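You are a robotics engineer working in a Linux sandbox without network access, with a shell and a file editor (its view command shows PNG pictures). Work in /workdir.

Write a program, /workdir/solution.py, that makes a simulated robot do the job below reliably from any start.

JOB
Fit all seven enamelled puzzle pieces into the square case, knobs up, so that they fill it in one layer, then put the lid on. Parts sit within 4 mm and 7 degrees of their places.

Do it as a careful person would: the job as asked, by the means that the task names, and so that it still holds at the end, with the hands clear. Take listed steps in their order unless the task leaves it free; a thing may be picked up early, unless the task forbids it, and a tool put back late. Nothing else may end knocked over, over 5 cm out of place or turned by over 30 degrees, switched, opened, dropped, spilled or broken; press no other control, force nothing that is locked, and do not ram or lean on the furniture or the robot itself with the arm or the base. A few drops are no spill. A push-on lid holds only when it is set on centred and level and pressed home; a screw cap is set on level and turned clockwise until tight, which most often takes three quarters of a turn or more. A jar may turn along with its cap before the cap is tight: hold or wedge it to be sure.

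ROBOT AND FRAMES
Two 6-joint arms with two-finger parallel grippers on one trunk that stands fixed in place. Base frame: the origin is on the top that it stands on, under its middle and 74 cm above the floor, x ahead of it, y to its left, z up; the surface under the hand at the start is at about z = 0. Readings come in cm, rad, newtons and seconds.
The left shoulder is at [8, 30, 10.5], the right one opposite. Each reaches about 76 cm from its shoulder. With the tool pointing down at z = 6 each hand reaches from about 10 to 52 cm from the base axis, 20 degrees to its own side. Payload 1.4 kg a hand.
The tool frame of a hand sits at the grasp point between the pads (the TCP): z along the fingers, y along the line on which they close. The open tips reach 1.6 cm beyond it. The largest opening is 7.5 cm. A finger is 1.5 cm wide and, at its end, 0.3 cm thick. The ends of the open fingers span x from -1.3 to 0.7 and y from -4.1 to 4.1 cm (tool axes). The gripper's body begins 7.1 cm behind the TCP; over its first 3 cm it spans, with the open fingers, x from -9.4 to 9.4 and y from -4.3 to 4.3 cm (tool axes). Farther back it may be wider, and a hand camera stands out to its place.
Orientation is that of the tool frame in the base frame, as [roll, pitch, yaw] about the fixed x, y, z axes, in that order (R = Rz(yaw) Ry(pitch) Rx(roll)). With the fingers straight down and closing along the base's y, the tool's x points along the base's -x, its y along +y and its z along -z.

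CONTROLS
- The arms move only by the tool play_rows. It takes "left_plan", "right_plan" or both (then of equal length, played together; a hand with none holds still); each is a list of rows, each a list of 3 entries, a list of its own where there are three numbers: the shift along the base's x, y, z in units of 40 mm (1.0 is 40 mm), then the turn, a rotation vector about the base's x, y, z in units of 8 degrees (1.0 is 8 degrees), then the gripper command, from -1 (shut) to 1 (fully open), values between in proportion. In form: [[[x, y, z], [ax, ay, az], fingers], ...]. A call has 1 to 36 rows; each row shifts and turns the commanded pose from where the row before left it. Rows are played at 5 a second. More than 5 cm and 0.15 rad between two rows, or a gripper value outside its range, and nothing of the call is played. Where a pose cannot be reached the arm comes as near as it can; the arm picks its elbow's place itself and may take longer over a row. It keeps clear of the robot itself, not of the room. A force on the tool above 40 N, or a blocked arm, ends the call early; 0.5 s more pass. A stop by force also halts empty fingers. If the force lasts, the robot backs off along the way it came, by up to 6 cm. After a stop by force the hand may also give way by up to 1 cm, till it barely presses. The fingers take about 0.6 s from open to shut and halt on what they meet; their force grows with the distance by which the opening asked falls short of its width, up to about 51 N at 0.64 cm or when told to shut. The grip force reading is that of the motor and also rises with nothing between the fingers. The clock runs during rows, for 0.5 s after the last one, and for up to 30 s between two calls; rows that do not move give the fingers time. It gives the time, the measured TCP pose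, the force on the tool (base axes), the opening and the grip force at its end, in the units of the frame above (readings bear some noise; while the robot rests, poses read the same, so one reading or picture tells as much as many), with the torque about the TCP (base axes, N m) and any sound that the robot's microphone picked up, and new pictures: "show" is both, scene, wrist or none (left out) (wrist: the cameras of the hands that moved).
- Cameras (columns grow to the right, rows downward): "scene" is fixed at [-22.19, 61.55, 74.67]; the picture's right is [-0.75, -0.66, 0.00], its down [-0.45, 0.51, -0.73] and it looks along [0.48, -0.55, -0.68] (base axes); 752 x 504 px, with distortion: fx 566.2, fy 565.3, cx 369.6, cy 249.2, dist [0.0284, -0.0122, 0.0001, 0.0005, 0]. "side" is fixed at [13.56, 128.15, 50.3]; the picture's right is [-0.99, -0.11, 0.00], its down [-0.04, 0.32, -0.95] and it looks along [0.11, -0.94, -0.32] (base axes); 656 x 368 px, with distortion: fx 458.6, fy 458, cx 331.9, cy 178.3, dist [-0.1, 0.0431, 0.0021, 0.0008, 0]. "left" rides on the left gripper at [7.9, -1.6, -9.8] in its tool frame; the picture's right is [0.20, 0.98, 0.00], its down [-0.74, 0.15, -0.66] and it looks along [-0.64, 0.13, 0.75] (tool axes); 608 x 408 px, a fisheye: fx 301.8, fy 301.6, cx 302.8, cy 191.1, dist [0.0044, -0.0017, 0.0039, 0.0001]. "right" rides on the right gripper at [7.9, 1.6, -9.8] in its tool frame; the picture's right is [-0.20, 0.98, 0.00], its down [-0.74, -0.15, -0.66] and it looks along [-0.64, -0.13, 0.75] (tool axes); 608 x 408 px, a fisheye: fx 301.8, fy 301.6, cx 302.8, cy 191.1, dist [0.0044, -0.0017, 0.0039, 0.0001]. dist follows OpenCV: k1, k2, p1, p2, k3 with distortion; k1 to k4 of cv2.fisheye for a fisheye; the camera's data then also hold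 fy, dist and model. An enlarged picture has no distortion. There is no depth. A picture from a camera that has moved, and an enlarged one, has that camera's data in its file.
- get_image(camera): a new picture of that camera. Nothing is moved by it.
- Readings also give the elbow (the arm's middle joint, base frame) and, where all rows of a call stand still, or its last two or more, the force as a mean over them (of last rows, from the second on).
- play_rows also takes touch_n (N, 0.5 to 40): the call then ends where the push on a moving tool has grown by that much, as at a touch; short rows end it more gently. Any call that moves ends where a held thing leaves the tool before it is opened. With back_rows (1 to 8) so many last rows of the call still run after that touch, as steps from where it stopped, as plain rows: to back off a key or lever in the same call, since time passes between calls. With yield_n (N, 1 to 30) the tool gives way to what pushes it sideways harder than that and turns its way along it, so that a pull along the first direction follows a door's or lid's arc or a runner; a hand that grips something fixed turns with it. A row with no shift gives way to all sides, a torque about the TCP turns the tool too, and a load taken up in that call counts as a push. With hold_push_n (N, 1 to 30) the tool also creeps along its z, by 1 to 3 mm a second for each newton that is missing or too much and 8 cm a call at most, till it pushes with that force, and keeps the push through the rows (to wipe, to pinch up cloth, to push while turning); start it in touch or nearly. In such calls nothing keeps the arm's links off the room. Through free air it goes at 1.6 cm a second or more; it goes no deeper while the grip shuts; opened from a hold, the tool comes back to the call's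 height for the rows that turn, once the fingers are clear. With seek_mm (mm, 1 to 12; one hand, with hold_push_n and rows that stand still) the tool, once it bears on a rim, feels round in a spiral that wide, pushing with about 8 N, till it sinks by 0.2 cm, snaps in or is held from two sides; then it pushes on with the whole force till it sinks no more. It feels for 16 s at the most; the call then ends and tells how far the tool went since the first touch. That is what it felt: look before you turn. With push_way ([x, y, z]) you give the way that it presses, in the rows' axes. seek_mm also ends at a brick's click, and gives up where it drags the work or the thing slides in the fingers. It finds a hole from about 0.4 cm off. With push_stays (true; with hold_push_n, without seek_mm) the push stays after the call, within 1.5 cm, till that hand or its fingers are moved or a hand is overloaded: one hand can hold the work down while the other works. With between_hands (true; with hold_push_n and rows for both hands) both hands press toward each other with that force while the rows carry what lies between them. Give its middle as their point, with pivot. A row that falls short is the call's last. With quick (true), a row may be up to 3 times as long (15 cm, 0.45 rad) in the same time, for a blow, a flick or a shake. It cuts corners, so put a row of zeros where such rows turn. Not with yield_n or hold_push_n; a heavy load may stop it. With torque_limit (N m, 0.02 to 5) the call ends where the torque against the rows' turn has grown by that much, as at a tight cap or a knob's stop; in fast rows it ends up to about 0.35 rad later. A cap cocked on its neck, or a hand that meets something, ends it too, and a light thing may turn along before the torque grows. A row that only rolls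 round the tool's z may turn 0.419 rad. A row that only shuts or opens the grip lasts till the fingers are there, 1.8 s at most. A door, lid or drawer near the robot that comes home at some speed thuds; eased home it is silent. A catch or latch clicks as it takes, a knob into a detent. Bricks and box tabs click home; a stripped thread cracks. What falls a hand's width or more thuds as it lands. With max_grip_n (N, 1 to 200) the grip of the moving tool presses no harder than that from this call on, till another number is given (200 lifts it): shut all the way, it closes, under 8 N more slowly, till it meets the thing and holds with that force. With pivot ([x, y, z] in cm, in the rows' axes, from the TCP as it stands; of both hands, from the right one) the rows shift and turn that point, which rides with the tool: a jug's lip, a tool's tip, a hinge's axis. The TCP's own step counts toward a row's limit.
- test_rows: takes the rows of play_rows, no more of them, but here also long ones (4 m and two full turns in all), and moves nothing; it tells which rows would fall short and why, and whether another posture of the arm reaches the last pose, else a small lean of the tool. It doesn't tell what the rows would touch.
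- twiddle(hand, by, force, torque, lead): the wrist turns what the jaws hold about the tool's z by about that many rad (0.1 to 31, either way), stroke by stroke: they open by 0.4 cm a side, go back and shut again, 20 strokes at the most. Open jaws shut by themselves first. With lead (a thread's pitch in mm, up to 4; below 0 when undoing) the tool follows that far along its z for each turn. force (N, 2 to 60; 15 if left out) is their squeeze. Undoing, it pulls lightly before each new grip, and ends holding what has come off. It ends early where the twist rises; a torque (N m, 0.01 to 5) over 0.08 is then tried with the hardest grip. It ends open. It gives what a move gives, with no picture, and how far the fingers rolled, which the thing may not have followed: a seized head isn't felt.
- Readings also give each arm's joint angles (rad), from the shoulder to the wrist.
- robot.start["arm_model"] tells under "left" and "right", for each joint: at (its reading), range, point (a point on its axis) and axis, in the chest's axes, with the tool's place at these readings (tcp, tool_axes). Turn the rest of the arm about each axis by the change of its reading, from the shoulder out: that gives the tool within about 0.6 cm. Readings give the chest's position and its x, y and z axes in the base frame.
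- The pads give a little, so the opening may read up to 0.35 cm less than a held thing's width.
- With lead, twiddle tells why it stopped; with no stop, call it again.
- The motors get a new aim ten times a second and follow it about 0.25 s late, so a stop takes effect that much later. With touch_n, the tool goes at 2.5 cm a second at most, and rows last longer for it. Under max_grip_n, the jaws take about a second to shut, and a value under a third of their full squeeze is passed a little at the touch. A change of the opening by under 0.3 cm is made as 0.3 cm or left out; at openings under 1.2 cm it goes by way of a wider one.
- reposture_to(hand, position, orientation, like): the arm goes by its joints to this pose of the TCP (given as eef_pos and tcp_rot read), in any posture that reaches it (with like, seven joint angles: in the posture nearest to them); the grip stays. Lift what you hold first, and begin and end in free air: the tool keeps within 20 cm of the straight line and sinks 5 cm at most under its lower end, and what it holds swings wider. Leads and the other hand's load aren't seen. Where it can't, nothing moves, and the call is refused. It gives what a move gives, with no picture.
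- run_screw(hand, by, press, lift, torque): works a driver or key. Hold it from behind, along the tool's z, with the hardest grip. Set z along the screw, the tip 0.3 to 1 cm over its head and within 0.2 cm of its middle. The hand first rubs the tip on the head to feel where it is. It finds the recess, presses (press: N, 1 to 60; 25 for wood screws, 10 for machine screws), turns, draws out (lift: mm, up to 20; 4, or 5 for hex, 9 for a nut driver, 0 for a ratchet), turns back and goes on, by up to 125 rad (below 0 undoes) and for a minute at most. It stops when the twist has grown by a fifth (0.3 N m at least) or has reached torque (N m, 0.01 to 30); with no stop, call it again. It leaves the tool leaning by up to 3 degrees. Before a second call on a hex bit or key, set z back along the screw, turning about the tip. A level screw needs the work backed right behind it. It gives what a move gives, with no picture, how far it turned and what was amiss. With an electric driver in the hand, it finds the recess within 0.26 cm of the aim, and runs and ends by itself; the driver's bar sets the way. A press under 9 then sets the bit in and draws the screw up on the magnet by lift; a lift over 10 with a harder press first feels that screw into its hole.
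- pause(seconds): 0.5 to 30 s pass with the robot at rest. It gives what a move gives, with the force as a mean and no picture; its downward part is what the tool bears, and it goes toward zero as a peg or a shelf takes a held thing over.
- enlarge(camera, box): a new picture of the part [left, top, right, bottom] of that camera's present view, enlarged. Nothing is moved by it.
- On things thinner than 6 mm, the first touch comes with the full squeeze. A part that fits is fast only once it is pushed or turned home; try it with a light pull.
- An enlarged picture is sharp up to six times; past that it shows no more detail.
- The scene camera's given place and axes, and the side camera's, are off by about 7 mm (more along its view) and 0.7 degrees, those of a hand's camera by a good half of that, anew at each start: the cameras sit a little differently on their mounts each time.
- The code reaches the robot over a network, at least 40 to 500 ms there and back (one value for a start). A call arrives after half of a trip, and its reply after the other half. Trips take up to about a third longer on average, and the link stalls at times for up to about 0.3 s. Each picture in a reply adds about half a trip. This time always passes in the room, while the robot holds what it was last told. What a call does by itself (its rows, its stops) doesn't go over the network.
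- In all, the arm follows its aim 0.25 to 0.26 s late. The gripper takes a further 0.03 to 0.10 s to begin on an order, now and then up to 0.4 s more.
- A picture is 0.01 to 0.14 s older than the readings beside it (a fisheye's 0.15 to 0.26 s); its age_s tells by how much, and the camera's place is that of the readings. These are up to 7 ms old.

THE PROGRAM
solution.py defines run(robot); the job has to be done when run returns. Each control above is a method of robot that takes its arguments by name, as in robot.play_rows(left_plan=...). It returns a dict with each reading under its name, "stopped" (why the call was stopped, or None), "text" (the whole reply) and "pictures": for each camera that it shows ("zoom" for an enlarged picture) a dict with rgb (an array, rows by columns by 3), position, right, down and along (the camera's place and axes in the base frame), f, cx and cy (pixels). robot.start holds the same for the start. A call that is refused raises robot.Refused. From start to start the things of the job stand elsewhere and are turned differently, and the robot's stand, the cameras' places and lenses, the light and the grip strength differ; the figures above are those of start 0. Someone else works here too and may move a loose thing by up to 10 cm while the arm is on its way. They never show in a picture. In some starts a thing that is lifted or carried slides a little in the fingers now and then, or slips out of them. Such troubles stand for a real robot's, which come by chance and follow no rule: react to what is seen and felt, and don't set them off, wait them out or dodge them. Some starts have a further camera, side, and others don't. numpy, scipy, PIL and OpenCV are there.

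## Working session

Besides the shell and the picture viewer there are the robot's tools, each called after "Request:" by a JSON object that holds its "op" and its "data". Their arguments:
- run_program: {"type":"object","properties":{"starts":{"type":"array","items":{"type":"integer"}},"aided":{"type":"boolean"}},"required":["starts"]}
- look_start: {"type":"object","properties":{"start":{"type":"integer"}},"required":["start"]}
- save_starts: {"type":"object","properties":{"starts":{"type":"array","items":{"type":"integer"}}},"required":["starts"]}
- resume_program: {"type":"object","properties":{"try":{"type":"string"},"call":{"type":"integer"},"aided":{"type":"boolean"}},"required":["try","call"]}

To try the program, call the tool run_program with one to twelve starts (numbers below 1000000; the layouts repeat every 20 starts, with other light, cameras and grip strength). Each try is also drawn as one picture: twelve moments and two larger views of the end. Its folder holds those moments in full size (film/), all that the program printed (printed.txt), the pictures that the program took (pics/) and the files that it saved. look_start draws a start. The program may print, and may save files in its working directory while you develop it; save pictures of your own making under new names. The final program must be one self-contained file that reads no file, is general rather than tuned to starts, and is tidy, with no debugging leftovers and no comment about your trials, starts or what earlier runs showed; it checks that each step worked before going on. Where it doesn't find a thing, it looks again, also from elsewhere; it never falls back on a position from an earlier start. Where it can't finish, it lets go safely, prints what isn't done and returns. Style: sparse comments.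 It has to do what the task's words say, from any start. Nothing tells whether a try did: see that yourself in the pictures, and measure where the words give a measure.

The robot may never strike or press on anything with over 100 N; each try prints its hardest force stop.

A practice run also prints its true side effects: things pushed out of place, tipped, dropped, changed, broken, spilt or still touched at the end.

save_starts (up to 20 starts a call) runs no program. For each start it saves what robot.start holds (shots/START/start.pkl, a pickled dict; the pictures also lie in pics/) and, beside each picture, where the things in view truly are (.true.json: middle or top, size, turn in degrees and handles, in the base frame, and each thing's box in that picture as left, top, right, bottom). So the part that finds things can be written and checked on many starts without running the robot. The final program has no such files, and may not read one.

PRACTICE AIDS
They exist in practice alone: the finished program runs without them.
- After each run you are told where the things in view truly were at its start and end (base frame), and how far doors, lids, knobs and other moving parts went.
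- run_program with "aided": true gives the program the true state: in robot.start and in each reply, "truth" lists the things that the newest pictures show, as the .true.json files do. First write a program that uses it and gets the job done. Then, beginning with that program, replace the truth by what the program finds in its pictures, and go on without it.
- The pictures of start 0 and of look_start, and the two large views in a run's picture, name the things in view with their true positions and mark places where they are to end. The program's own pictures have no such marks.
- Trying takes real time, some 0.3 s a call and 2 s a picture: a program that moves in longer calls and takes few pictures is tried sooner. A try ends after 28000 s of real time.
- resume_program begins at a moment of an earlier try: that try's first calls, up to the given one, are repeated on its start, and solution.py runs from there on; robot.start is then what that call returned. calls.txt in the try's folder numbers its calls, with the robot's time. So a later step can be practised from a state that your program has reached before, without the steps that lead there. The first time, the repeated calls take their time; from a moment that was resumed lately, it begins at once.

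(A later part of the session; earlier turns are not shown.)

View /tmp/m0.jpg

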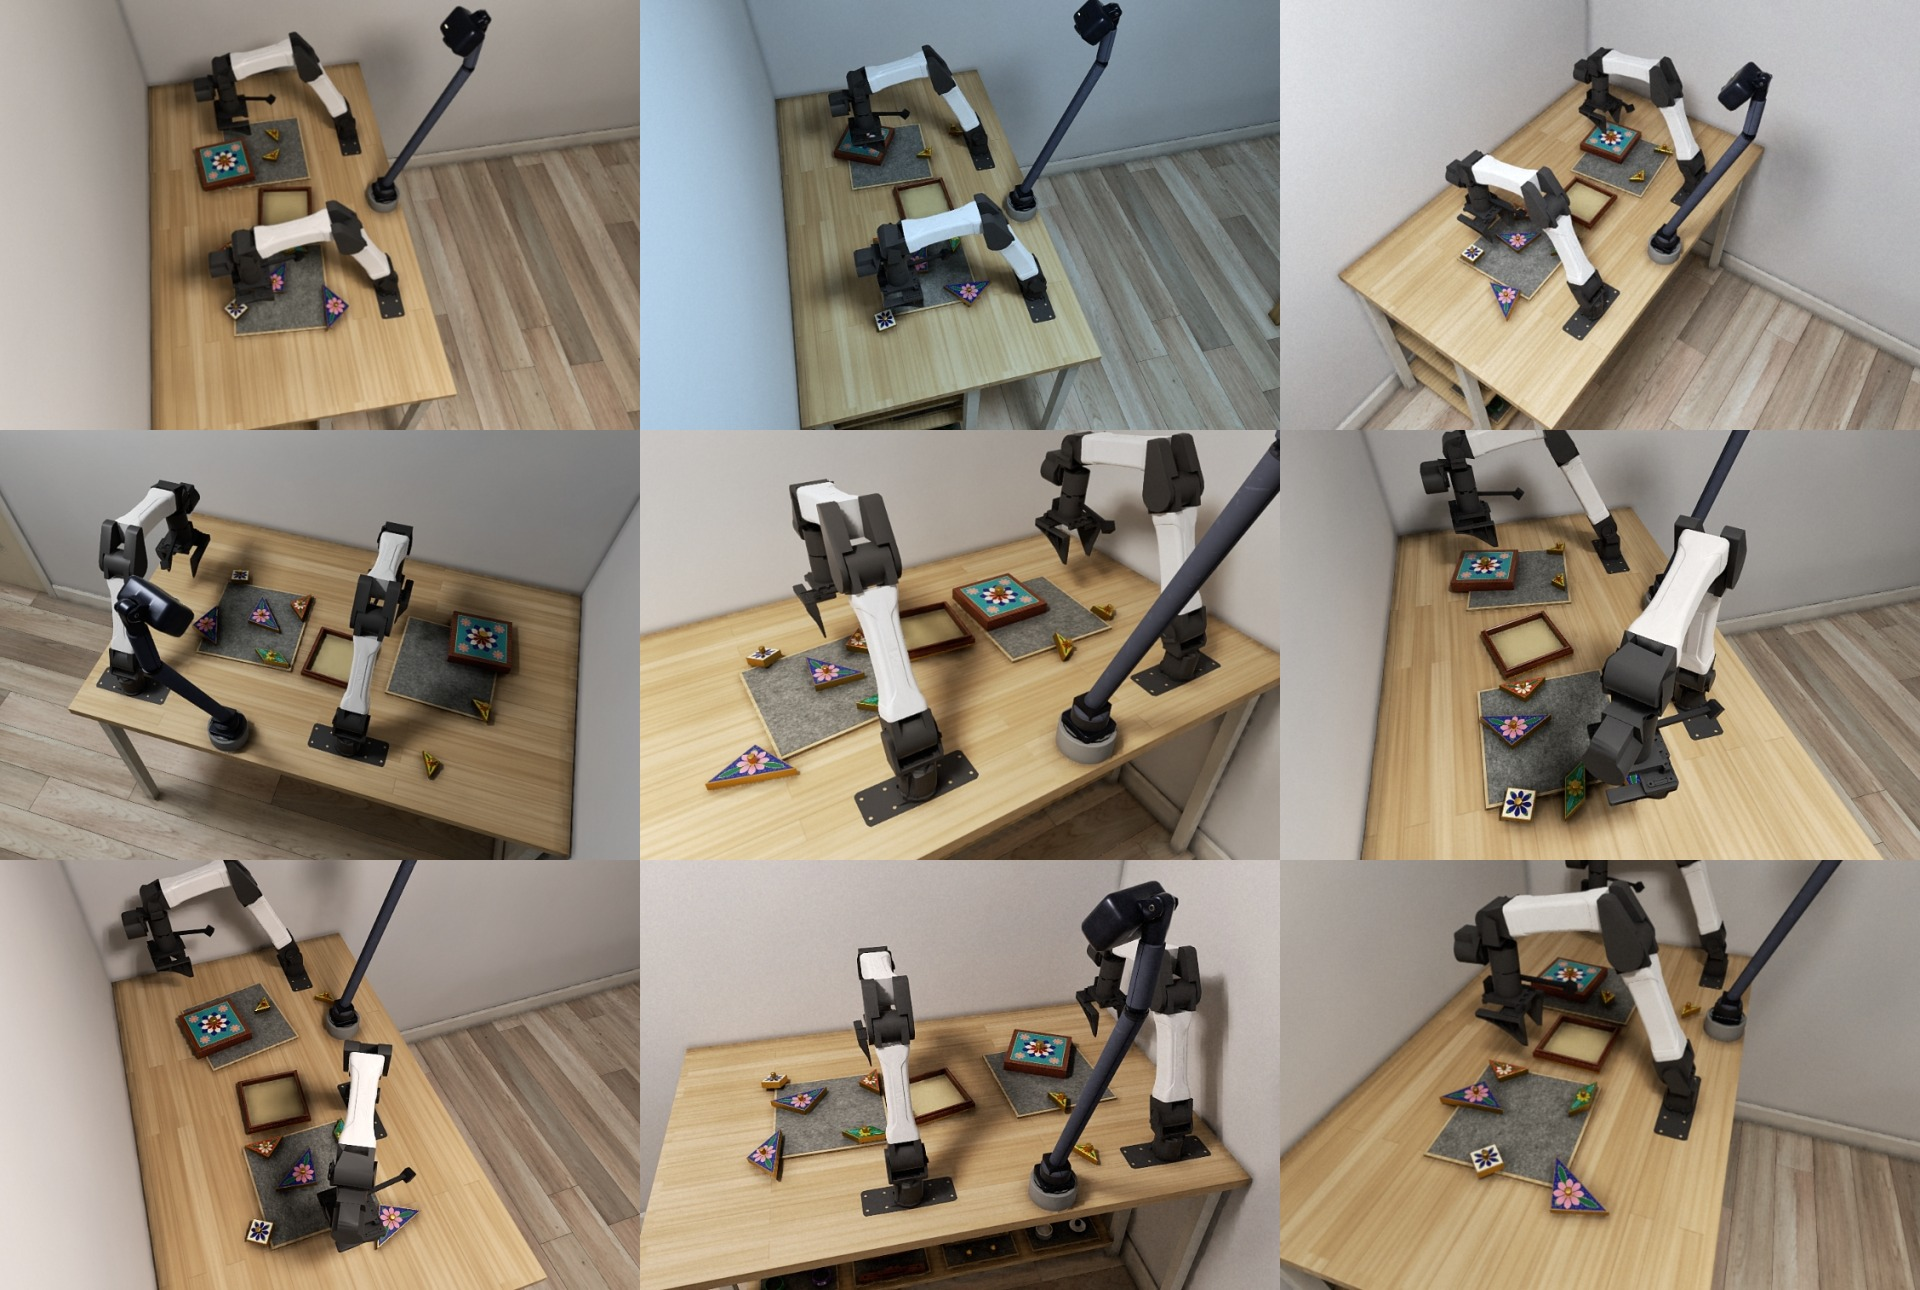

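View /tmp/m1.jpg

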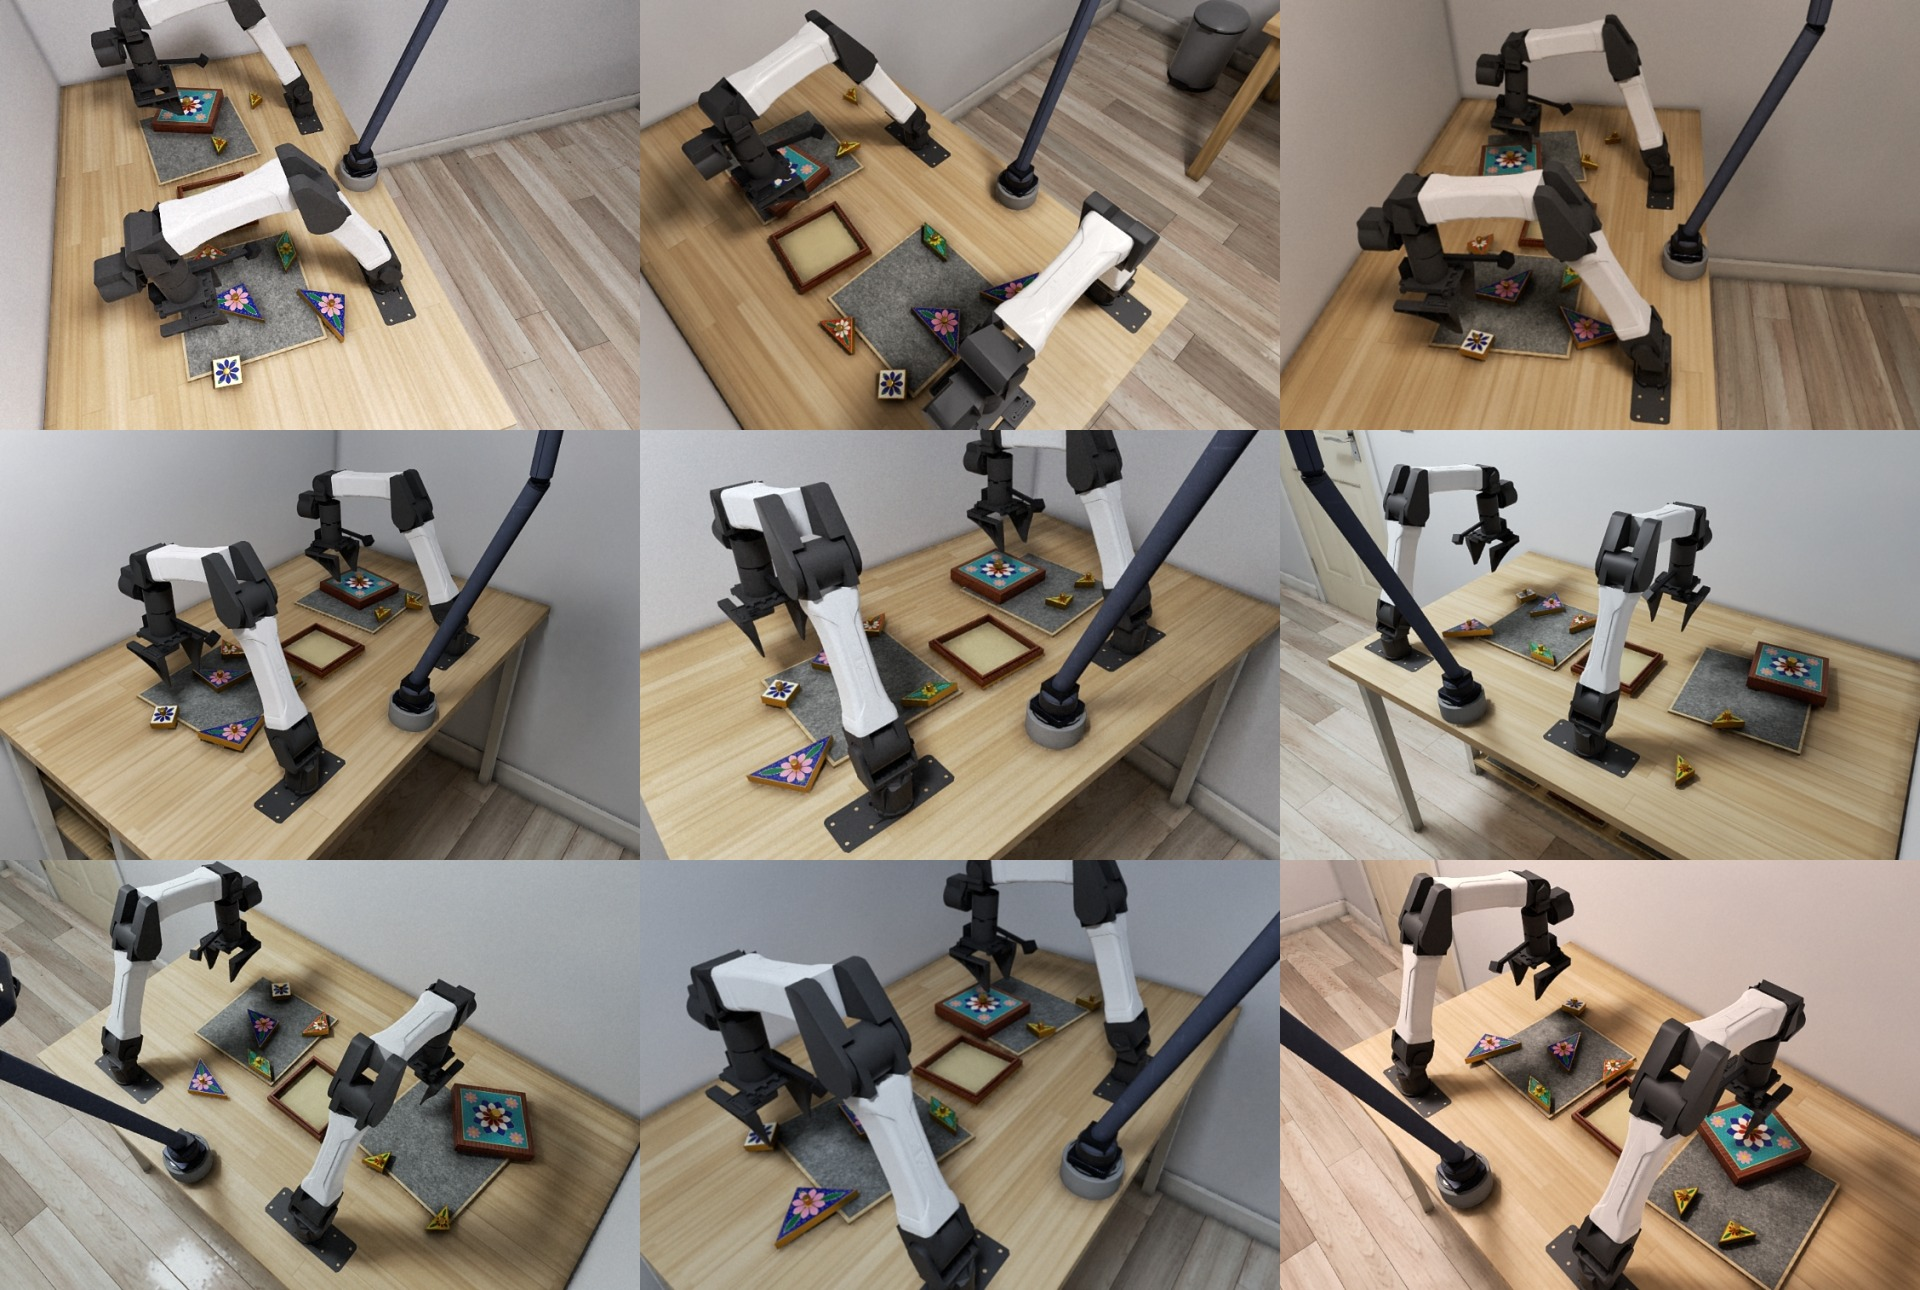

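Request:
{"op": "look_start", "data": {"start": 14}}

```text
time: 0.0
left_eef_pos: [39.34, 29.62, 11.04]
left_tcp_rot: [-3.135, -0.036, -3.14]
left_force: [0.3, -0.7, -0.2]
left_ft_torque: [-0.01, 0.03, 0.0]
left_width: 7.5
left_gripper_force: 0.1
left_joint angles: [0.007, 0.445, 0.0, 1.344, 1.389, 1.564, 0.009]
left_elbow: [19.41, 29.89, 34.31]
right_eef_pos: [39.93, -29.67, 11.61]
right_tcp_rot: [3.138, -0.028, 3.14]
right_force: [-1.6, 0.3, 0.0]
right_ft_torque: [0.02, -0.02, -0.01]
right_width: 7.5
right_gripper_force: 0.0
right_joint angles: [0.007, 0.464, 0.0, 1.292, 1.414, 1.566, 0.009]
right_elbow: [19.78, -29.9, 34.11]
chest position: [-0.01, -0.01, 10.51]
chest axes: [[1.0, 0.0, 0.0], [0.0, 1.0, 0.0], [0.0, 0.0, 1.0]]
pictures: runs/002_start14/pics/000_scene.png, runs/002_start14/pics/000_right.png, runs/002_start14/pics/000_left.png, runs/002_start14/pics/000_side.png
```

```bash
cd /workdir; cat > solution.py <<'EOF'
import numpy as np, pickle
def run(robot):
    s=robot.start
    print([m for m in dir(robot) if not m.startswith('_')])
    r=robot.get_image(camera='right')
    print(r['text']); print(r.keys())
    for cam,box in [('right',[230,50,490,260]),('right',[300,150,400,230]),('right',[480,0,608,150]),('left',[130,0,330,150]),('left',[190,10,270,70]),('scene',[320,175,420,275]),('scene',[120,290,180,345]),('scene',[195,355,270,450])]:
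        r=robot.enlarge(camera=cam,box=box)
        print(r['text'])
        print({k:{a:(b if a!='rgb' else b.shape) for a,b in p.items()} for k,p in r['pictures'].items()})
    r=robot.test_rows(left_plan=[[[0,0,1],[0,0,0],1],[[0,-10,0],[0,0,0],1],[[0,-10,0],[0,0,0],1]])
    print(r)
    r=robot.play_rows(left_plan=[[[0,0,1],[0,0,0],1]]*3,right_plan=[[[0,0,1],[0,0,0],1]]*3,show='both')
    print(r['text']); print(r.keys()); print(r.get('truth'))
EOF
```

```text
(no output)
```

Request:
{"op": "run_program", "data": {"starts": [0], "aided": true}}

```text
start 0: the program ran to its end; ended at 10 s after 11 calls; force stops 0; side effects: none; picture: runs/003_start0/film.png
truly, at the start (base frame, cm): square case middle [38.4, -1.8, 1.4], turned 90.0 degrees; large triangle middle [36.7, 24.6, 2.6], turned 36.0 degrees; large triangle middle [24.4, 39.8, 2.5], turned 153.0 degrees; medium triangle middle [51.9, 20.9, 2.1], turned -106.0 degrees; square block middle [47.1, 40.2, 2.3], turned 138.0 degrees; slanted block middle [24.2, 17.3, 2.6], turned -88.0 degrees; small triangle middle [25.7, -41.3, 2.6], turned -140.0 degrees; small triangle middle [32.0, -23.9, 2.6], turned -58.0 degrees; enamelled lid middle [47.3, -27.3, 3.5], turned -19.0 degrees; puzzle board middle [35.5, 25.0, 0.5], turned -90.0 degrees; lid board middle [34.4, -27.4, 0.5], turned -89.0 degrees
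truly, at the end (base frame, cm): square case middle [38.4, -1.8, 1.4], turned 90.0 degrees; large triangle middle [36.7, 24.6, 2.6], turned 36.0 degrees; large triangle middle [24.4, 39.8, 2.5], turned 153.0 degrees; medium triangle middle [51.9, 20.9, 2.1], turned -106.0 degrees; square block middle [47.1, 40.2, 2.3], turned 138.0 degrees; slanted block middle [24.2, 17.3, 2.6], turned -88.0 degrees; small triangle middle [25.7, -41.3, 2.6], turned -140.0 degrees; small triangle middle [32.0, -23.9, 2.6], turned -58.0 degrees; enamelled lid middle [47.3, -27.3, 3.5], turned -19.0 degrees; lid board middle [34.4, -27.4, 0.5], turned -89.0 degrees; puzzle board middle [35.5, 25.0, 0.5], turned -90.0 degrees
 1.169, 1.529, 1.567, 0.007]
right_elbow: [19.9, -29.91, 34.1]
right hand out of reach, approached as far as the arm can: row 1 (row 1: joint 4 at its end (1 is at the shoulder); short by 1.6 cm and 0.0 rad)
left joints allow a turn about the tool's z of: [2.094, -2.094]
right joints allow a turn about the tool's z of: [2.094, -2.094]
chest position: [-0.01, 0.01, 10.49]
chest axes: [[1.0, 0.0, 0.0], [0.0, 1.0, 0.0], [0.0, 0.0, 1.0]]
dict_keys(['stopped', 'text', 'time', 'left_eef_pos', 'left_tcp_rot', 'left_force', 'left_ft_torque', 'left_width', 'left_gripper_force', 'left_joint angles', 'left_elbow', 'left hand out of reach, approached as far as the arm can', 'right_eef_pos', 'right_tcp_rot', 'right_force', 'right_ft_torque', 'right_width', 'right_gripper_force', 'right_joint angles', 'right_elbow', 'right hand out of reach, approached as far as the arm can', "left joints allow a turn about the tool's z of", "right joints allow a turn about the tool's z of", 'chest position', 'chest axes', 'truth', 'pictures'])
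[{'name': 'square case', 'centre': [38.4, -1.8, 1.4], 'size': [16.7, 16.7, 2.8], 'yaw': 90.0, 'tilt': 0, 'foot_top_z': [0.0, 2.8]}, {'name': 'large triangle', 'centre': [36.7, 24.6, 2.6], 'size': [14.1, 7.1, 3.4], 'yaw': 36.0, 'tilt': 0, 'foot_top_z': [0.9, 4.3]}, {'name': 'large triangle', 'centre': [24.4, 39.8, 2.5], 'size': [14.1, 7.1, 3.4], 'yaw': 153.0, 'tilt': 8, 'foot_top_z': [0.0, 5.0]}, {'name': 'medium triangle', 'centre': [51.9, 20.9, 2.1], 'size': [9.9, 4.9, 3.4], 'yaw': -106.0, 'tilt': 15, 'foot_top_z': [-0.9, 5.1]}, {'name': 'square block', 'centre': [47.1, 40.2, 2.3], 'size': [7.0, 7.0, 3.4], 'yaw': 138.0, 'tilt': 15, 'foot_top_z': [-0.7, 5.2]}, {'name': 'slanted block', 'centre': [24.2, 17.3, 2.6], 'size': [10.5, 3.5, 3.4], 'yaw': -88.0, 'tilt': 0, 'foot_top_z': [0.9, 4.3]}, {'name': 'small triangle', 'centre': [25.7, -41.3, 2.6], 'size': [6.9, 3.5, 3.4], 'yaw': -140.0, 'tilt': 0, 'foot_top_z': [0.9, 4.3]}, {'name': 'small triangle', 'centre': [32.0, -23.9, 2.6], 'size': [6.9, 3.5, 3.4], 'yaw': -58.0, 'tilt': 0, 'foot_top_z': [0.9, 4.3]}, {'name': 'enamelled lid', 'centre': [47.3, -27.3, 3.5], 'size': [16.7, 16.7, 5.1], 'yaw': -19.0, 'tilt': 0, 'foot_top_z': [0.9, 6.0]}, {'name': 'lid board', 'centre': [34.4, -27.4, 0.5], 'size': [27.6, 27.6, 0.9], 'yaw': -89.0, 'tilt': 0, 'foot_top_z': [0.0, 0.9]}, {'name': 'puzzle board', 'centre': [35.5, 25.0, 0.5], 'size': [27.6, 27.6, 0.9], 'yaw': -90.0, 'tilt': 0, 'foot_top_z': [0.0, 0.9]}]
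```

```bash
cd /workdir; ls -R runs/003_start0; cat runs/003_start0/calls.txt; cut -c1-900 runs/003_start0/printed.txt | head -90
```

```text
runs/003_start0:
calls.txt
film
film.png
pics
printed.txt
solution.py

runs/003_start0/film:
00_0s.png
01_0s.png
02_6s.png
03_6s.png
04_6s.png
05_6s.png
06_9s.png
07_9s.png
08_9s.png
09_9s.png
10_10s.png
11_10s.png

runs/003_start0/pics:
000_left.json
000_left.png
000_right.json
000_right.png
000_scene.json
000_scene.png
000_side.json
000_side.png
001_right.json
001_right.png
002_zoom.json
002_zoom.png
003_zoom.json
003_zoom.png
004_zoom.json
004_zoom.png
005_zoom.json
005_zoom.png
006_zoom.json
006_zoom.png
007_zoom.json
007_zoom.png
008_zoom.json
008_zoom.png
010_zoom.json
010_zoom.png
012_left.json
012_left.png
012_right.json
012_right.png
012_scene.json
012_scene.png
1 0.3 s get_image
2 1.1 s enlarge
3 1.9 s enlarge
4 2.7 s enlarge
5 3.4 s enlarge
6 4.2 s enlarge
7 5.0 s enlarge
8 5.7 s enlarge
9 6.5 s enlarge
10 7.3 s test_rows
11 8.5 s play_rows
['Refused', 'start']
taken
dict_keys(['stopped', 'text', 'taken', 'truth', 'pictures'])
1.92 times; it has an f, cx and cy of its own
{'zoom': {'position': array([ 32.26, -28.03,  22.04]), 'right': array([ 0.201 ,  0.9796, -0.0029]), 'down': array([ 0.7597, -0.154 ,  0.6319]), 'along': array([ 0.6186, -0.1292, -0.7751]), 'f': 580.6, 'cx': 154.2, 'cy': 397.0, 'age_s': 0.167, 'rgb': (608, 608, 3)}}
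5.84 times; it has an f, cx and cy of its own
{'zoom': {'position': array([ 32.26, -28.03,  22.04]), 'right': array([ 0.201 ,  0.9796, -0.0029]), 'down': array([ 0.7596, -0.154 ,  0.6319]), 'along': array([ 0.6186, -0.1292, -0.775 ]), 'f': 1762.8, 'cx': 16.3, 'cy': 310.5, 'age_s': 0.156, 'rgb': (608, 608, 3)}}
1.01 times; it has an f, cx and cy of its own
{'zoom': {'position': array([ 32.26, -28.03,  22.04]), 'right': array([ 0.201 ,  0.9796, -0.0029]), 'down': array([ 0.7596, -0.154 ,  0.6319]), 'along': array([ 0.6186, -0.1292, -0.775 ]), 'f': 305.6, 'cx': -47.7, 'cy': 655.3, 'age_s': 0.159, 'rgb': (608, 608, 3)}}
2.32 times; it has an f, cx and cy of its own
{'zoom': {'position': array([32.13, 28.12, 21.38]), 'right': array([-0.2024,  0.9793, -0.0038]), 'down': array([0.7486, 0.1573, 0.6441]), 'along': array([ 0.6313,  0.1275, -0.765 ]), 'f': 699.7, 'cx': 534.7, 'cy': 647.8, 'age_s': 0.17, 'rgb': (608, 608, 3)}}
6.01 times; it has an f, cx and cy of its own
{'zoom': {'position': array([32.13, 28.12, 21.38]), 'right': array([-0.2024,  0.9793, -0.0038]), 'down': array([0.7486, 0.1573, 0.6441]), 'along': array([ 0.6313,  0.1275, -0.765 ]), 'f': 1814.5, 'cx': 816.9, 'cy': 1346.7, 'age_s': 0.159, 'rgb': (608, 608, 3)}}
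5.03 times; it has an f, cx and cy of its own
{'zoom': {'position': array([-22.19,  61.55,  74.67]), 'right': array([-0.7534, -0.6576,  0.    ]), 'down': array([-0.4481,  0.5133, -0.7319]), 'along': array([ 0.4813, -0.5514, -0.6814]), 'f': 2845.9, 'cx': 373.9, 'cy': 373.3, 'age_s': 0.091, 'rgb': (503, 752, 3)}}
9.16 times; it has an f, cx and cy of its own
{'zoom': {'position': array([-22.19,  61.55,  74.67]), 'right': array([-0.7534, -0.6576,  0.    ]), 'down': array([-0.4481,  0.5133, -0.7319]), 'along': array([ 0.4813, -0.5514, -0.6814]), 'f': 5186.9, 'cx': 2379.4, 'cy': -372.9, 'age_s': 0.061, 'rgb': (503, 752, 3)}}
5.32 times; it has an f, cx and cy of its own
{'zoom': {'position': array([-22.19,  61.55,  74.67]), 'right': array([-0.7534, -0.6576,  0.    ]), 'down': array([-0.4481,  0.5133, -0.7319]), 'along': array([ 0.4813, -0.5514, -0.6814]), 'f': 3010.6, 'cx': 1102.6, 'cy': -561.9, 'age_s': 0.097, 'rgb': (503, 752, 3)}}
{'stopped': None, 'text': 'left hand would fall short: row 1, 2, 3 (row 1: joint 4 at its end (1 is at the shoulder); short by 0.5 cm and 0.0 rad; no clear posture reaches the last pose from here)', 'left hand would fall short': 'row 1, 2, 3 (row 1: joint 4 at its end (1 is at the shoulder); short by 0.5 cm and 0.0 rad; no clear posture reaches the last pose from here)', 'truth': [{'name': 'square case', 'centre': [38.4, -1.8, 1.4], 'size': [16.7, 16.7, 2.8], 'yaw': 90.0, 'tilt': 0, 'foot_top_z': [0.0, 2.8]}, {'name': 'large triangle', 'centre': [36.7, 24.6, 2.6], 'size': [14.1, 7.1, 3.4], 'yaw': 36.0, 'tilt': 0, 'foot_top_z': [0.9, 4.3]}, {'name': 'large triangle', 'centre': [24.4, 39.8, 2.5], 'size': [14.1, 7.1, 3.4], 'yaw': 153.0, 'tilt': 8, 'foot_top_z': [0.0, 5.0]}, {'name': 'medium triangle', 'centre': [51.9, 20.9, 2.1], 'size': [9.9, 4.9,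 3.4], 'yaw': -106.0, 'tilt': 15, 'foot_top
time: 8.5
left_eef_pos: [39.72, 29.56, 15.03]
left_tcp_rot: [-3.134, -0.008, 3.14]
left_force: [-6.8, 0.8, -3.1]
left_ft_torque: [0.03, -0.08, -0.03]
left_width: 7.49
left_gripper_force: 0.1
left_joint angles: [0.009, 0.454, 0.0, 1.166, 1.531, 1.564, 0.007]
left_elbow: [19.61, 29.9, 34.2]
left hand out of reach, approached as far as the arm can: row 1 (row 1: joint 4 at its end (1 is at the shoulder); short by 0.4 cm and 0.0 rad)
right_eef_pos: [39.77, -29.62, 14.53]
right_tcp_rot: [3.138, -0.025, -3.14]
right_force: [-2.8, -0.1, -2.0]
right_ft_torque: [0.0, -0.04, 0.02]
right_width: 7.49
right_gripper_force: 0.0
right_joint angles: [0.009, 0.468, 0.0, 1.169, 1.529, 1.567, 0.007]
right_elbow: [19.9, -29.91, 34.1]
right hand out of reach, approached as far as the arm can: row 1 (row 1: joint 4 at its end (1 is at the shoulder); short by 1.6 cm and 0.0 rad)
left joints allow a turn about the tool's z of: [2.094, -2.094]
right joints allow a turn about the tool's z of: [2.094, -2.094]
chest position: [-0.01, 0.01, 10.49]
chest axes: [[1.0, 0.0, 0.0], [0.0, 1.0, 0.0], [0.0, 0.0, 1.0]]
dict_keys(['stopped', 'text', 'time', 'left_eef_pos', 'left_tcp_rot', 'left_force', 'left_ft_torque', 'left_width', 'left_gripper_force', 'left_joint angles', 'left_elbow', 'left hand out of reach, approached as far as the arm can', 'right_eef_pos', 'right_tcp_rot', 'right_force', 'right_ft_torque', 'right_width', 'right_gripper_force', 'right_joint angles', 'right_elbow', 'right hand out of reach, approached as far as the arm can', "left joints allow a turn about the tool's z of", "right joints allow a turn about the tool's z of", 'chest position', 'chest axes', 'truth', 'pictures'])
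[{'name': 'square case', 'centre': [38.4, -1.8, 1.4], 'size': [16.7, 16.7, 2.8], 'yaw': 90.0, 'tilt': 0, 'foot_top_z': [0.0, 2.8]}, {'name': 'large triangle', 'centre': [36.7, 24.6, 2.6], 'size': [14.1, 7.1, 3.4], 'yaw': 36.0, 'tilt': 0, 'foot_top_z': [0.9, 4.3]}, {'name': 'large triangle', 'centre': [24.4, 39.8, 2.5], 'size': [14.1, 7.1, 3.4], 'yaw': 153.0, 'tilt': 8, 'foot_top_z': [0.0, 5.0]}, {'name': 'medium triangle', 'centre': [51.9, 20.9, 2.1], 'size': [9.9, 4.9, 3.4], 'yaw': -106.0, 'tilt': 15, 'foot_top_z': [-0.9, 5.1]}, {'name': 'square block', 'centre': [47.1, 40.2, 2.3], 'size': [7.0, 7.0, 3.4], 'yaw': 138.0, 'tilt': 15, 'foot_top_z': [-0.7, 5.2]}, {'name': 'slanted block', 'centre': [24.2, 17.3, 2.6], 'size': [10.5, 3.5, 3.4], 'yaw': -88.0, 'tilt': 0, 'foot_top_z': [0.9, 4.3]}, {'name': 'small triangle', 'centre': [25.7, -41.3, 2.6], 'size': [6.9, 3.5, 3.4], 'yaw': -140.0, '
```

View /workdir/runs/003_start0/film.png

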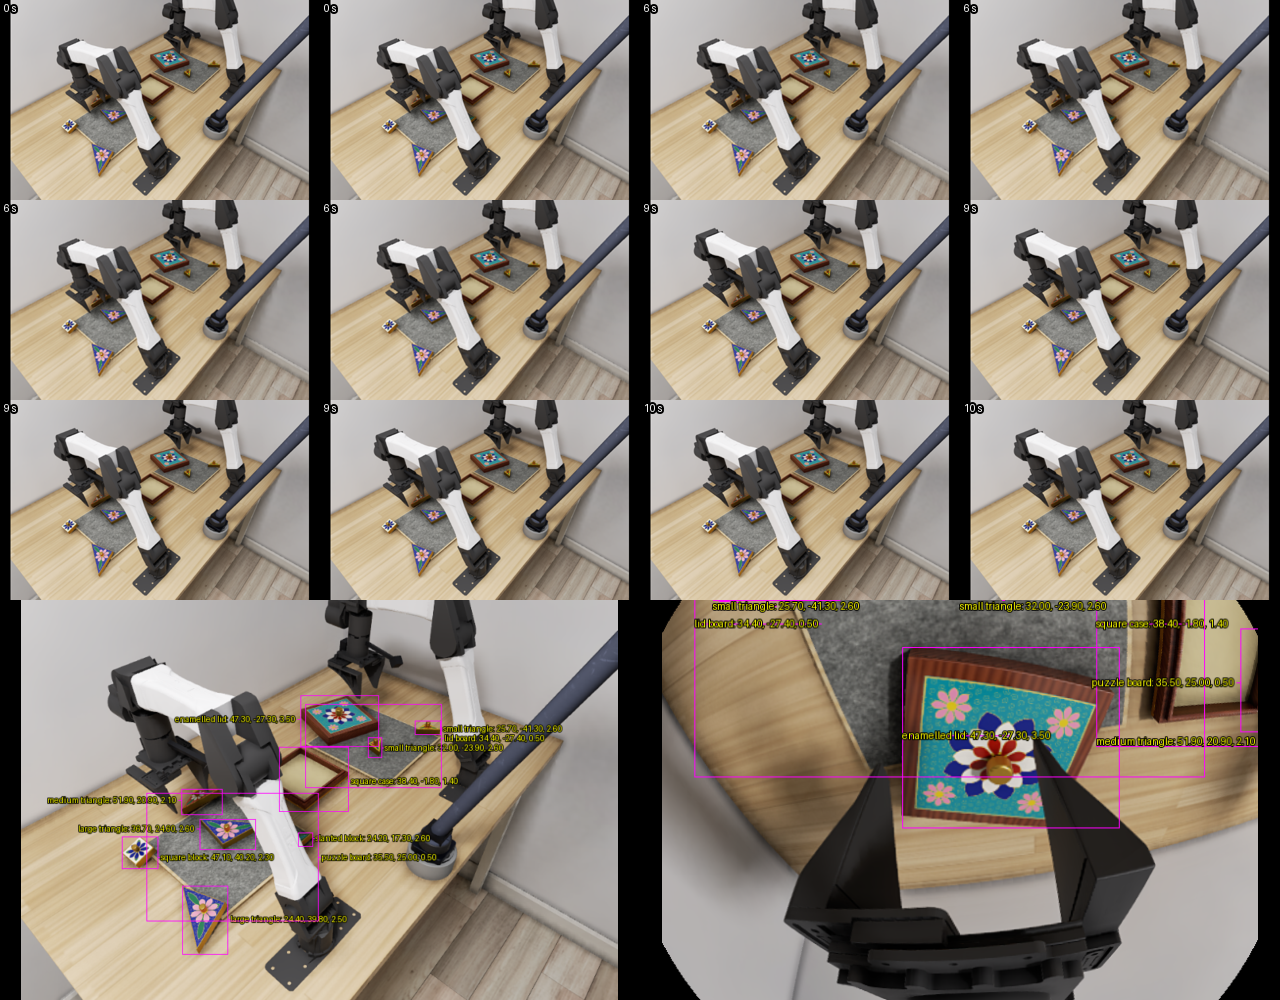

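```bash
cd /workdir; python3 -c "
import cv2,numpy as np
d='runs/003_start0/pics/'
a=[cv2.imread(d+f'{i:03d}_zoom.png') for i in (2,3,5)]
b=[cv2.resize(cv2.imread(d+f'{i:03d}_zoom.png'),(608,407)) for i in (7,8,10)]
cv2.imwrite('/tmp/a.png',np.vstack([np.hstack(a),np.hstack(b)]))
"
```

```text
(no output)
```

View /tmp/a.png

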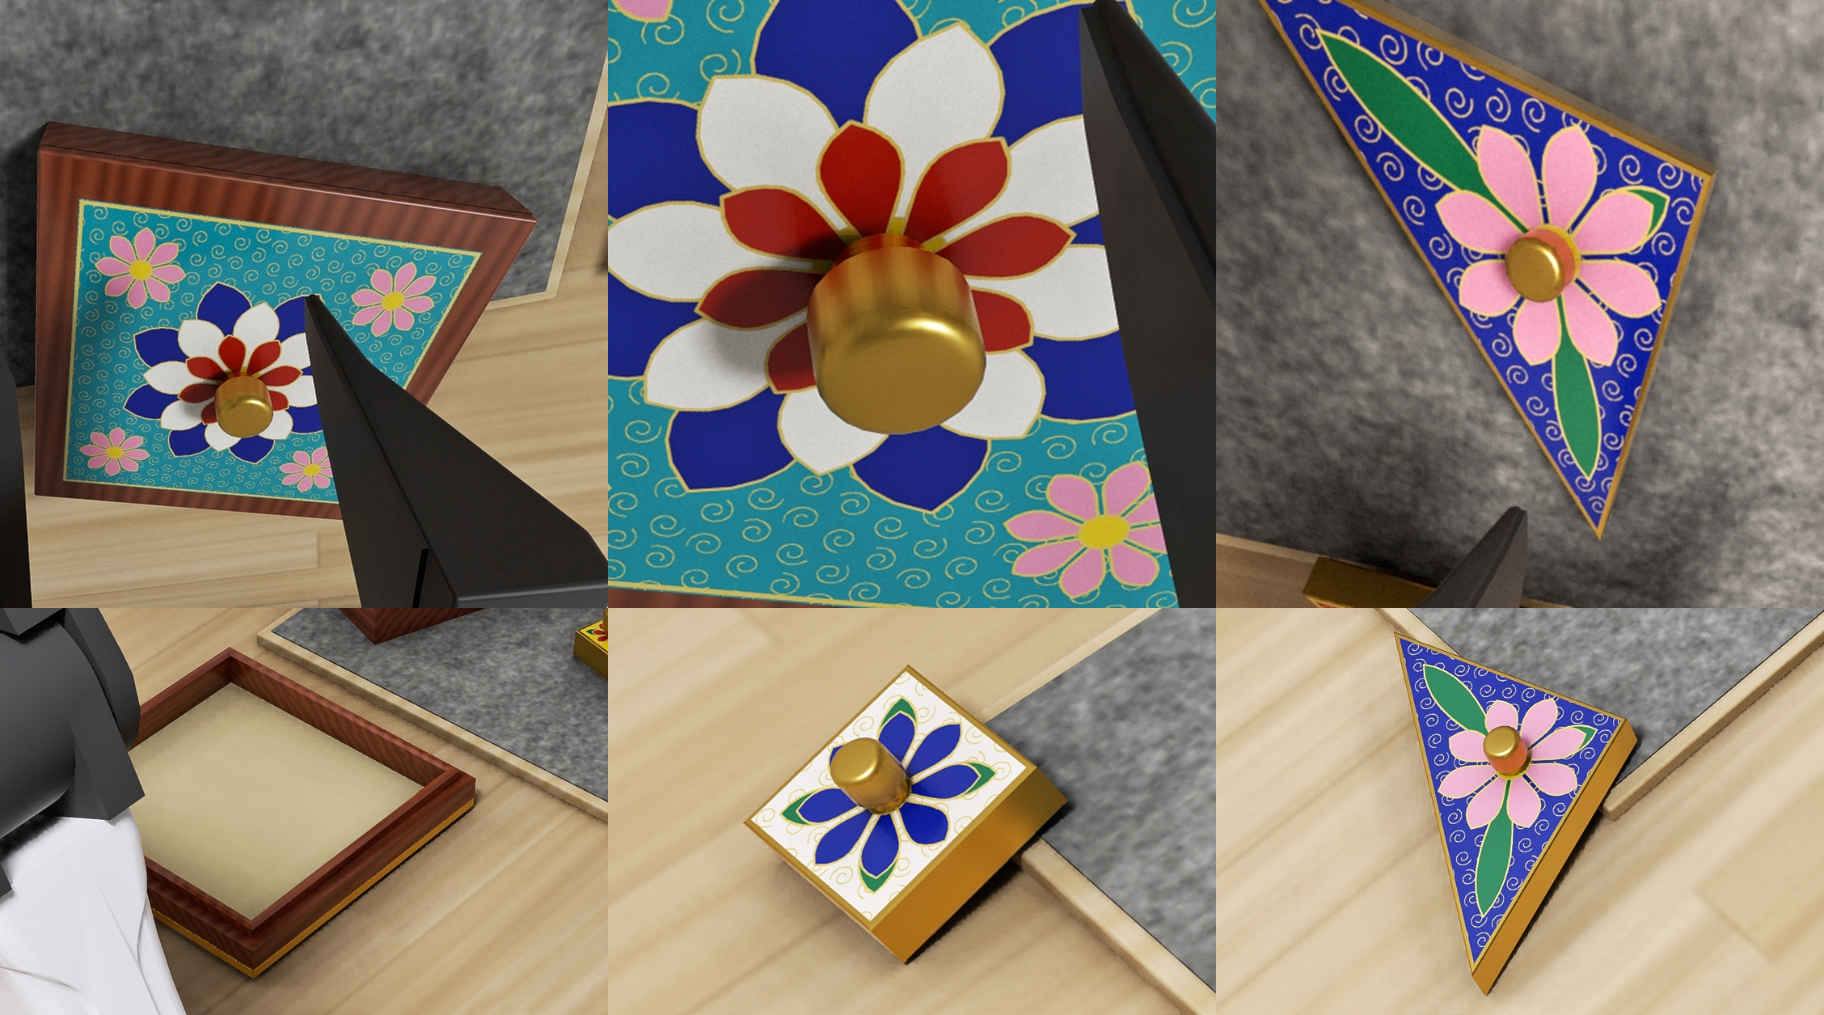

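```bash
mkdir -p /workdir/dev; cd /workdir; cat > solution.py <<'EOF'
import numpy as np, pickle, time
from scipy.spatial.transform import Rotation as Rot
def run(robot):
    log=[]
    def go(d=(0,0,0),w=(0,0,0),n=1,hold=0,g=1,tag='',**kw):
        rows=[[[x/4/n for x in d],[x/8/n for x in w],g]]*n+[[[0,0,0],[0,0,0],g]]*hold
        r=robot.play_rows(left_plan=rows,**kw)
        r.pop('pictures',None)
        log.append((d,w,n,hold,r))
        print(tag,d,w,n,hold,'|',r['time'],r['left_eef_pos'],r['left_tcp_rot'],r['left_joint angles'],r['left_force'],r['stopped'])
    print(robot.start['left_eef_pos'],robot.start['left_tcp_rot'])
    go();go(hold=5);go()
    go((-5,0,0),n=3);go();go(hold=10);go()
    for i in range(10): go((0.1,0,0))
    for i in range(10): go((-0.1,0,0))
    for i in range(10): go((0,0.1,0))
    for i in range(12): go((0,-0.1,0))
    for i in range(10): go((0,0,0.2))
    for i in range(12): go((0,0,-0.2))
    for i in range(8): go(w=(0,0,0.5))
    for i in range(8): go(w=(0,0,-0.5))
    go((0,0,-2),n=2);go((0,0,2),n=2);go((0,0,-2),n=10);go((0,0,2),n=10)
    go((0,10,0),n=4);go((0,-10,0),n=4);go((0,10,0),n=12);go((0,-10,0),n=12)
    for g in (0.5,0,-0.5,-0.6,-0.7,-1):
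        r=robot.play_rows(left_plan=[[[0,0,0],[0,0,0],g]],show='wrist'); print(g,r['time'],r['left_width'],r['left_gripper_force'])
    print(r['text'])
    pickle.dump(log,open('log.pkl','wb'))
EOF
```

```text
(no output)
```

Request:
{"op": "run_program", "data": {"starts": [3]}}

```text
start 3: the program ran to its end; ended at 96 s after 101 calls; force stops 0; side effects: none; picture: runs/004_start3/film.png
truly, at the start (base frame, cm): square case middle [32.1, -1.8, 1.4], turned -88.0 degrees; large triangle middle [37.8, 24.5, 2.6], turned 38.0 degrees; large triangle middle [27.4, 40.8, 2.3], turned 151.0 degrees; medium triangle middle [45.1, 14.8, 2.6], turned 0.0 degrees; square block middle [46.2, 35.6, 2.6], turned -134.0 degrees; slanted block middle [25.5, 16.7, 2.6], turned -86.0 degrees; small triangle middle [22.4, -22.0, 2.6], turned 77.0 degrees; small triangle middle [23.2, -39.9, 2.6], turned -163.0 degrees; enamelled lid middle [41.3, -32.2, 3.5], turned 7.0 degrees; puzzle board middle [36.5, 24.9, 0.5], turned -88.0 degrees; lid board middle [33.1, -27.5, 0.5], turned -83.0 degrees
truly, at the end (base frame, cm): square case middle [32.1, -1.8, 1.4], turned -88.0 degrees; large triangle middle [42.7, 29.8, 2.6], turned 39.0 degrees; large triangle middle [27.4, 40.8, 2.3], turned 151.0 degrees; medium triangle middle [45.1, 14.8, 2.6], turned 0.0 degrees; square block middle [46.2, 35.6, 2.6], turned -134.0 degrees; slanted block middle [25.5, 16.7, 2.6], turned -86.0 degrees; small triangle middle [22.4, -22.0, 2.6], turned 77.0 degrees; small triangle middle [23.2, -39.9, 2.6], turned -163.0 degrees; enamelled lid middle [41.3, -32.2, 3.5], turned 7.0 degrees; puzzle board middle [36.5, 24.9, 0.5], turned -88.0 degrees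; lid board middle [33.1, -27.5, 0.5], turned -83.0 degrees
115] [0.009, 0.246, 0.0, 1.618, 1.299, 1.56, 0.035] [-0.9, 0.9, -0.1] None
 (0, 0, 0) (0, 0, -0.5) 1 0 | 73.3 [34.68, 29.45, 10.82] [-3.133, -0.025, -3.127] [0.009, 0.248, 0.0, 1.618, 1.3, 1.56, 0.024] [-6.1, -0.2, -2.5] None
 (0, 0, 0) (0, 0, -0.5) 1 0 | 74.2 [34.71, 29.4, 10.82] [-3.133, -0.023, -3.133] [0.012, 0.248, 0.0, 1.618, 1.299, 1.562, 0.021] [-0.9, 0.3, -0.1] None
 (0, 0, -2) (0, 0, 0) 2 0 | 75.2 [34.61, 29.43, 9.05] [-3.133, -0.019, -3.138] [0.012, 0.246, 0.0, 1.688, 1.225, 1.562, 0.016] [0.3, 0.4, 1.4] None
 (0, 0, 2) (0, 0, 0) 2 0 | 76.2 [34.84, 29.46, 10.74] [-3.133, -0.017, -3.138] [0.012, 0.248, 0.0, 1.62, 1.292, 1.562, 0.016] [-2.5, -0.4, -1.8] None
 (0, 0, -2) (0, 0, 0) 10 0 | 78.8 [34.87, 29.48, 9.08] [-3.133, -0.016, -3.138] [0.01, 0.253, 0.0, 1.677, 1.227, 1.562, 0.014] [4.3, -0.6, 2.0] None
 (0, 0, 2) (0, 0, 0) 10 0 | 81.4 [34.73, 29.43, 10.47] [-3.133, -0.026, 3.141] [0.012, 0.253, 0.0, 1.625, 1.29, 1.562, 0.014] [0.1, 0.9, -0.7] None
 (0, 10, 0) (0, 0, 0) 4 0 | 82.8 [34.69, 39.45, 10.9] [-3.134, -0.014, -3.14] [-0.279, 0.291, 0.0, 1.555, 1.311, 1.567, -0.278] [-3.0, -1.6, -2.2] None
 (0, -10, 0) (0, 0, 0) 4 0 | 84.2 [34.77, 29.33, 10.74] [-3.133, -0.03, 3.139] [0.016, 0.257, 0.0, 1.611, 1.304, 1.562, 0.014] [1.3, 0.9, -0.2] None
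 (0, 10, 0) (0, 0, 0) 12 0 | 87.2 [34.8, 39.31, 10.92] [-3.135, -0.014, -3.14] [-0.276, 0.293, 0.0, 1.553, 1.311, 1.567, -0.274] [-0.7, -1.4, 0.6] None
 (0, -10, 0) (0, 0, 0) 12 0 | 90.3 [34.59, 29.59, 10.83] [-3.133, -0.03, -3.142] [0.007, 0.25, 0.0, 1.616, 1.306, 1.562, 0.007] [-1.8, 1.1, -1.3] None
0.5 91.3 5.59 0.2
0 92.3 3.7 0.1
-0.5 93.4 1.89 0.0
-0.6 94.3 1.51 0.0
-0.7 95.2 1.11 0.0
-1 96.2 0.0 42.7
time: 96.2
left_eef_pos: [34.62, 29.55, 10.92]
left_tcp_rot: [-3.133, -0.023, -3.141]
left_force: [-0.2, -0.2, -0.4]
left_mean force: [0.62, 0.12, 0.27]
left_ft_torque: [0.0, 0.0, 0.0]
left_width: 0.0
left_gripper_force: 42.7
left_joint angles: [0.009, 0.244, 0.0, 1.618, 1.302, 1.56, 0.01]
left_elbow: [14.39, 29.9, 36.1]
right_eef_pos: [39.87, -29.61, 11.89]
right_tcp_rot: [3.136, -0.026, -3.14]
right_force: [-0.5, 0.3, -0.6]
right_mean force: [-0.15, 0.13, -0.04]
right_ft_torque: [0.01, 0.01, 0.02]
right_width: 7.51
right_gripper_force: 0.1
right_joint angles: [0.009, 0.461, 0.0, 1.285, 1.422, 1.566, 0.007]
right_elbow: [19.68, -29.91, 34.09]
left joints allow a turn about the tool's z of: [2.094, -2.094]
chest position: [-0.0, -0.0, 10.51]
chest axes: [[1.0, 0.0, 0.0], [0.0, 1.0, 0.0], [0.0, 0.0, 1.0]]
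```

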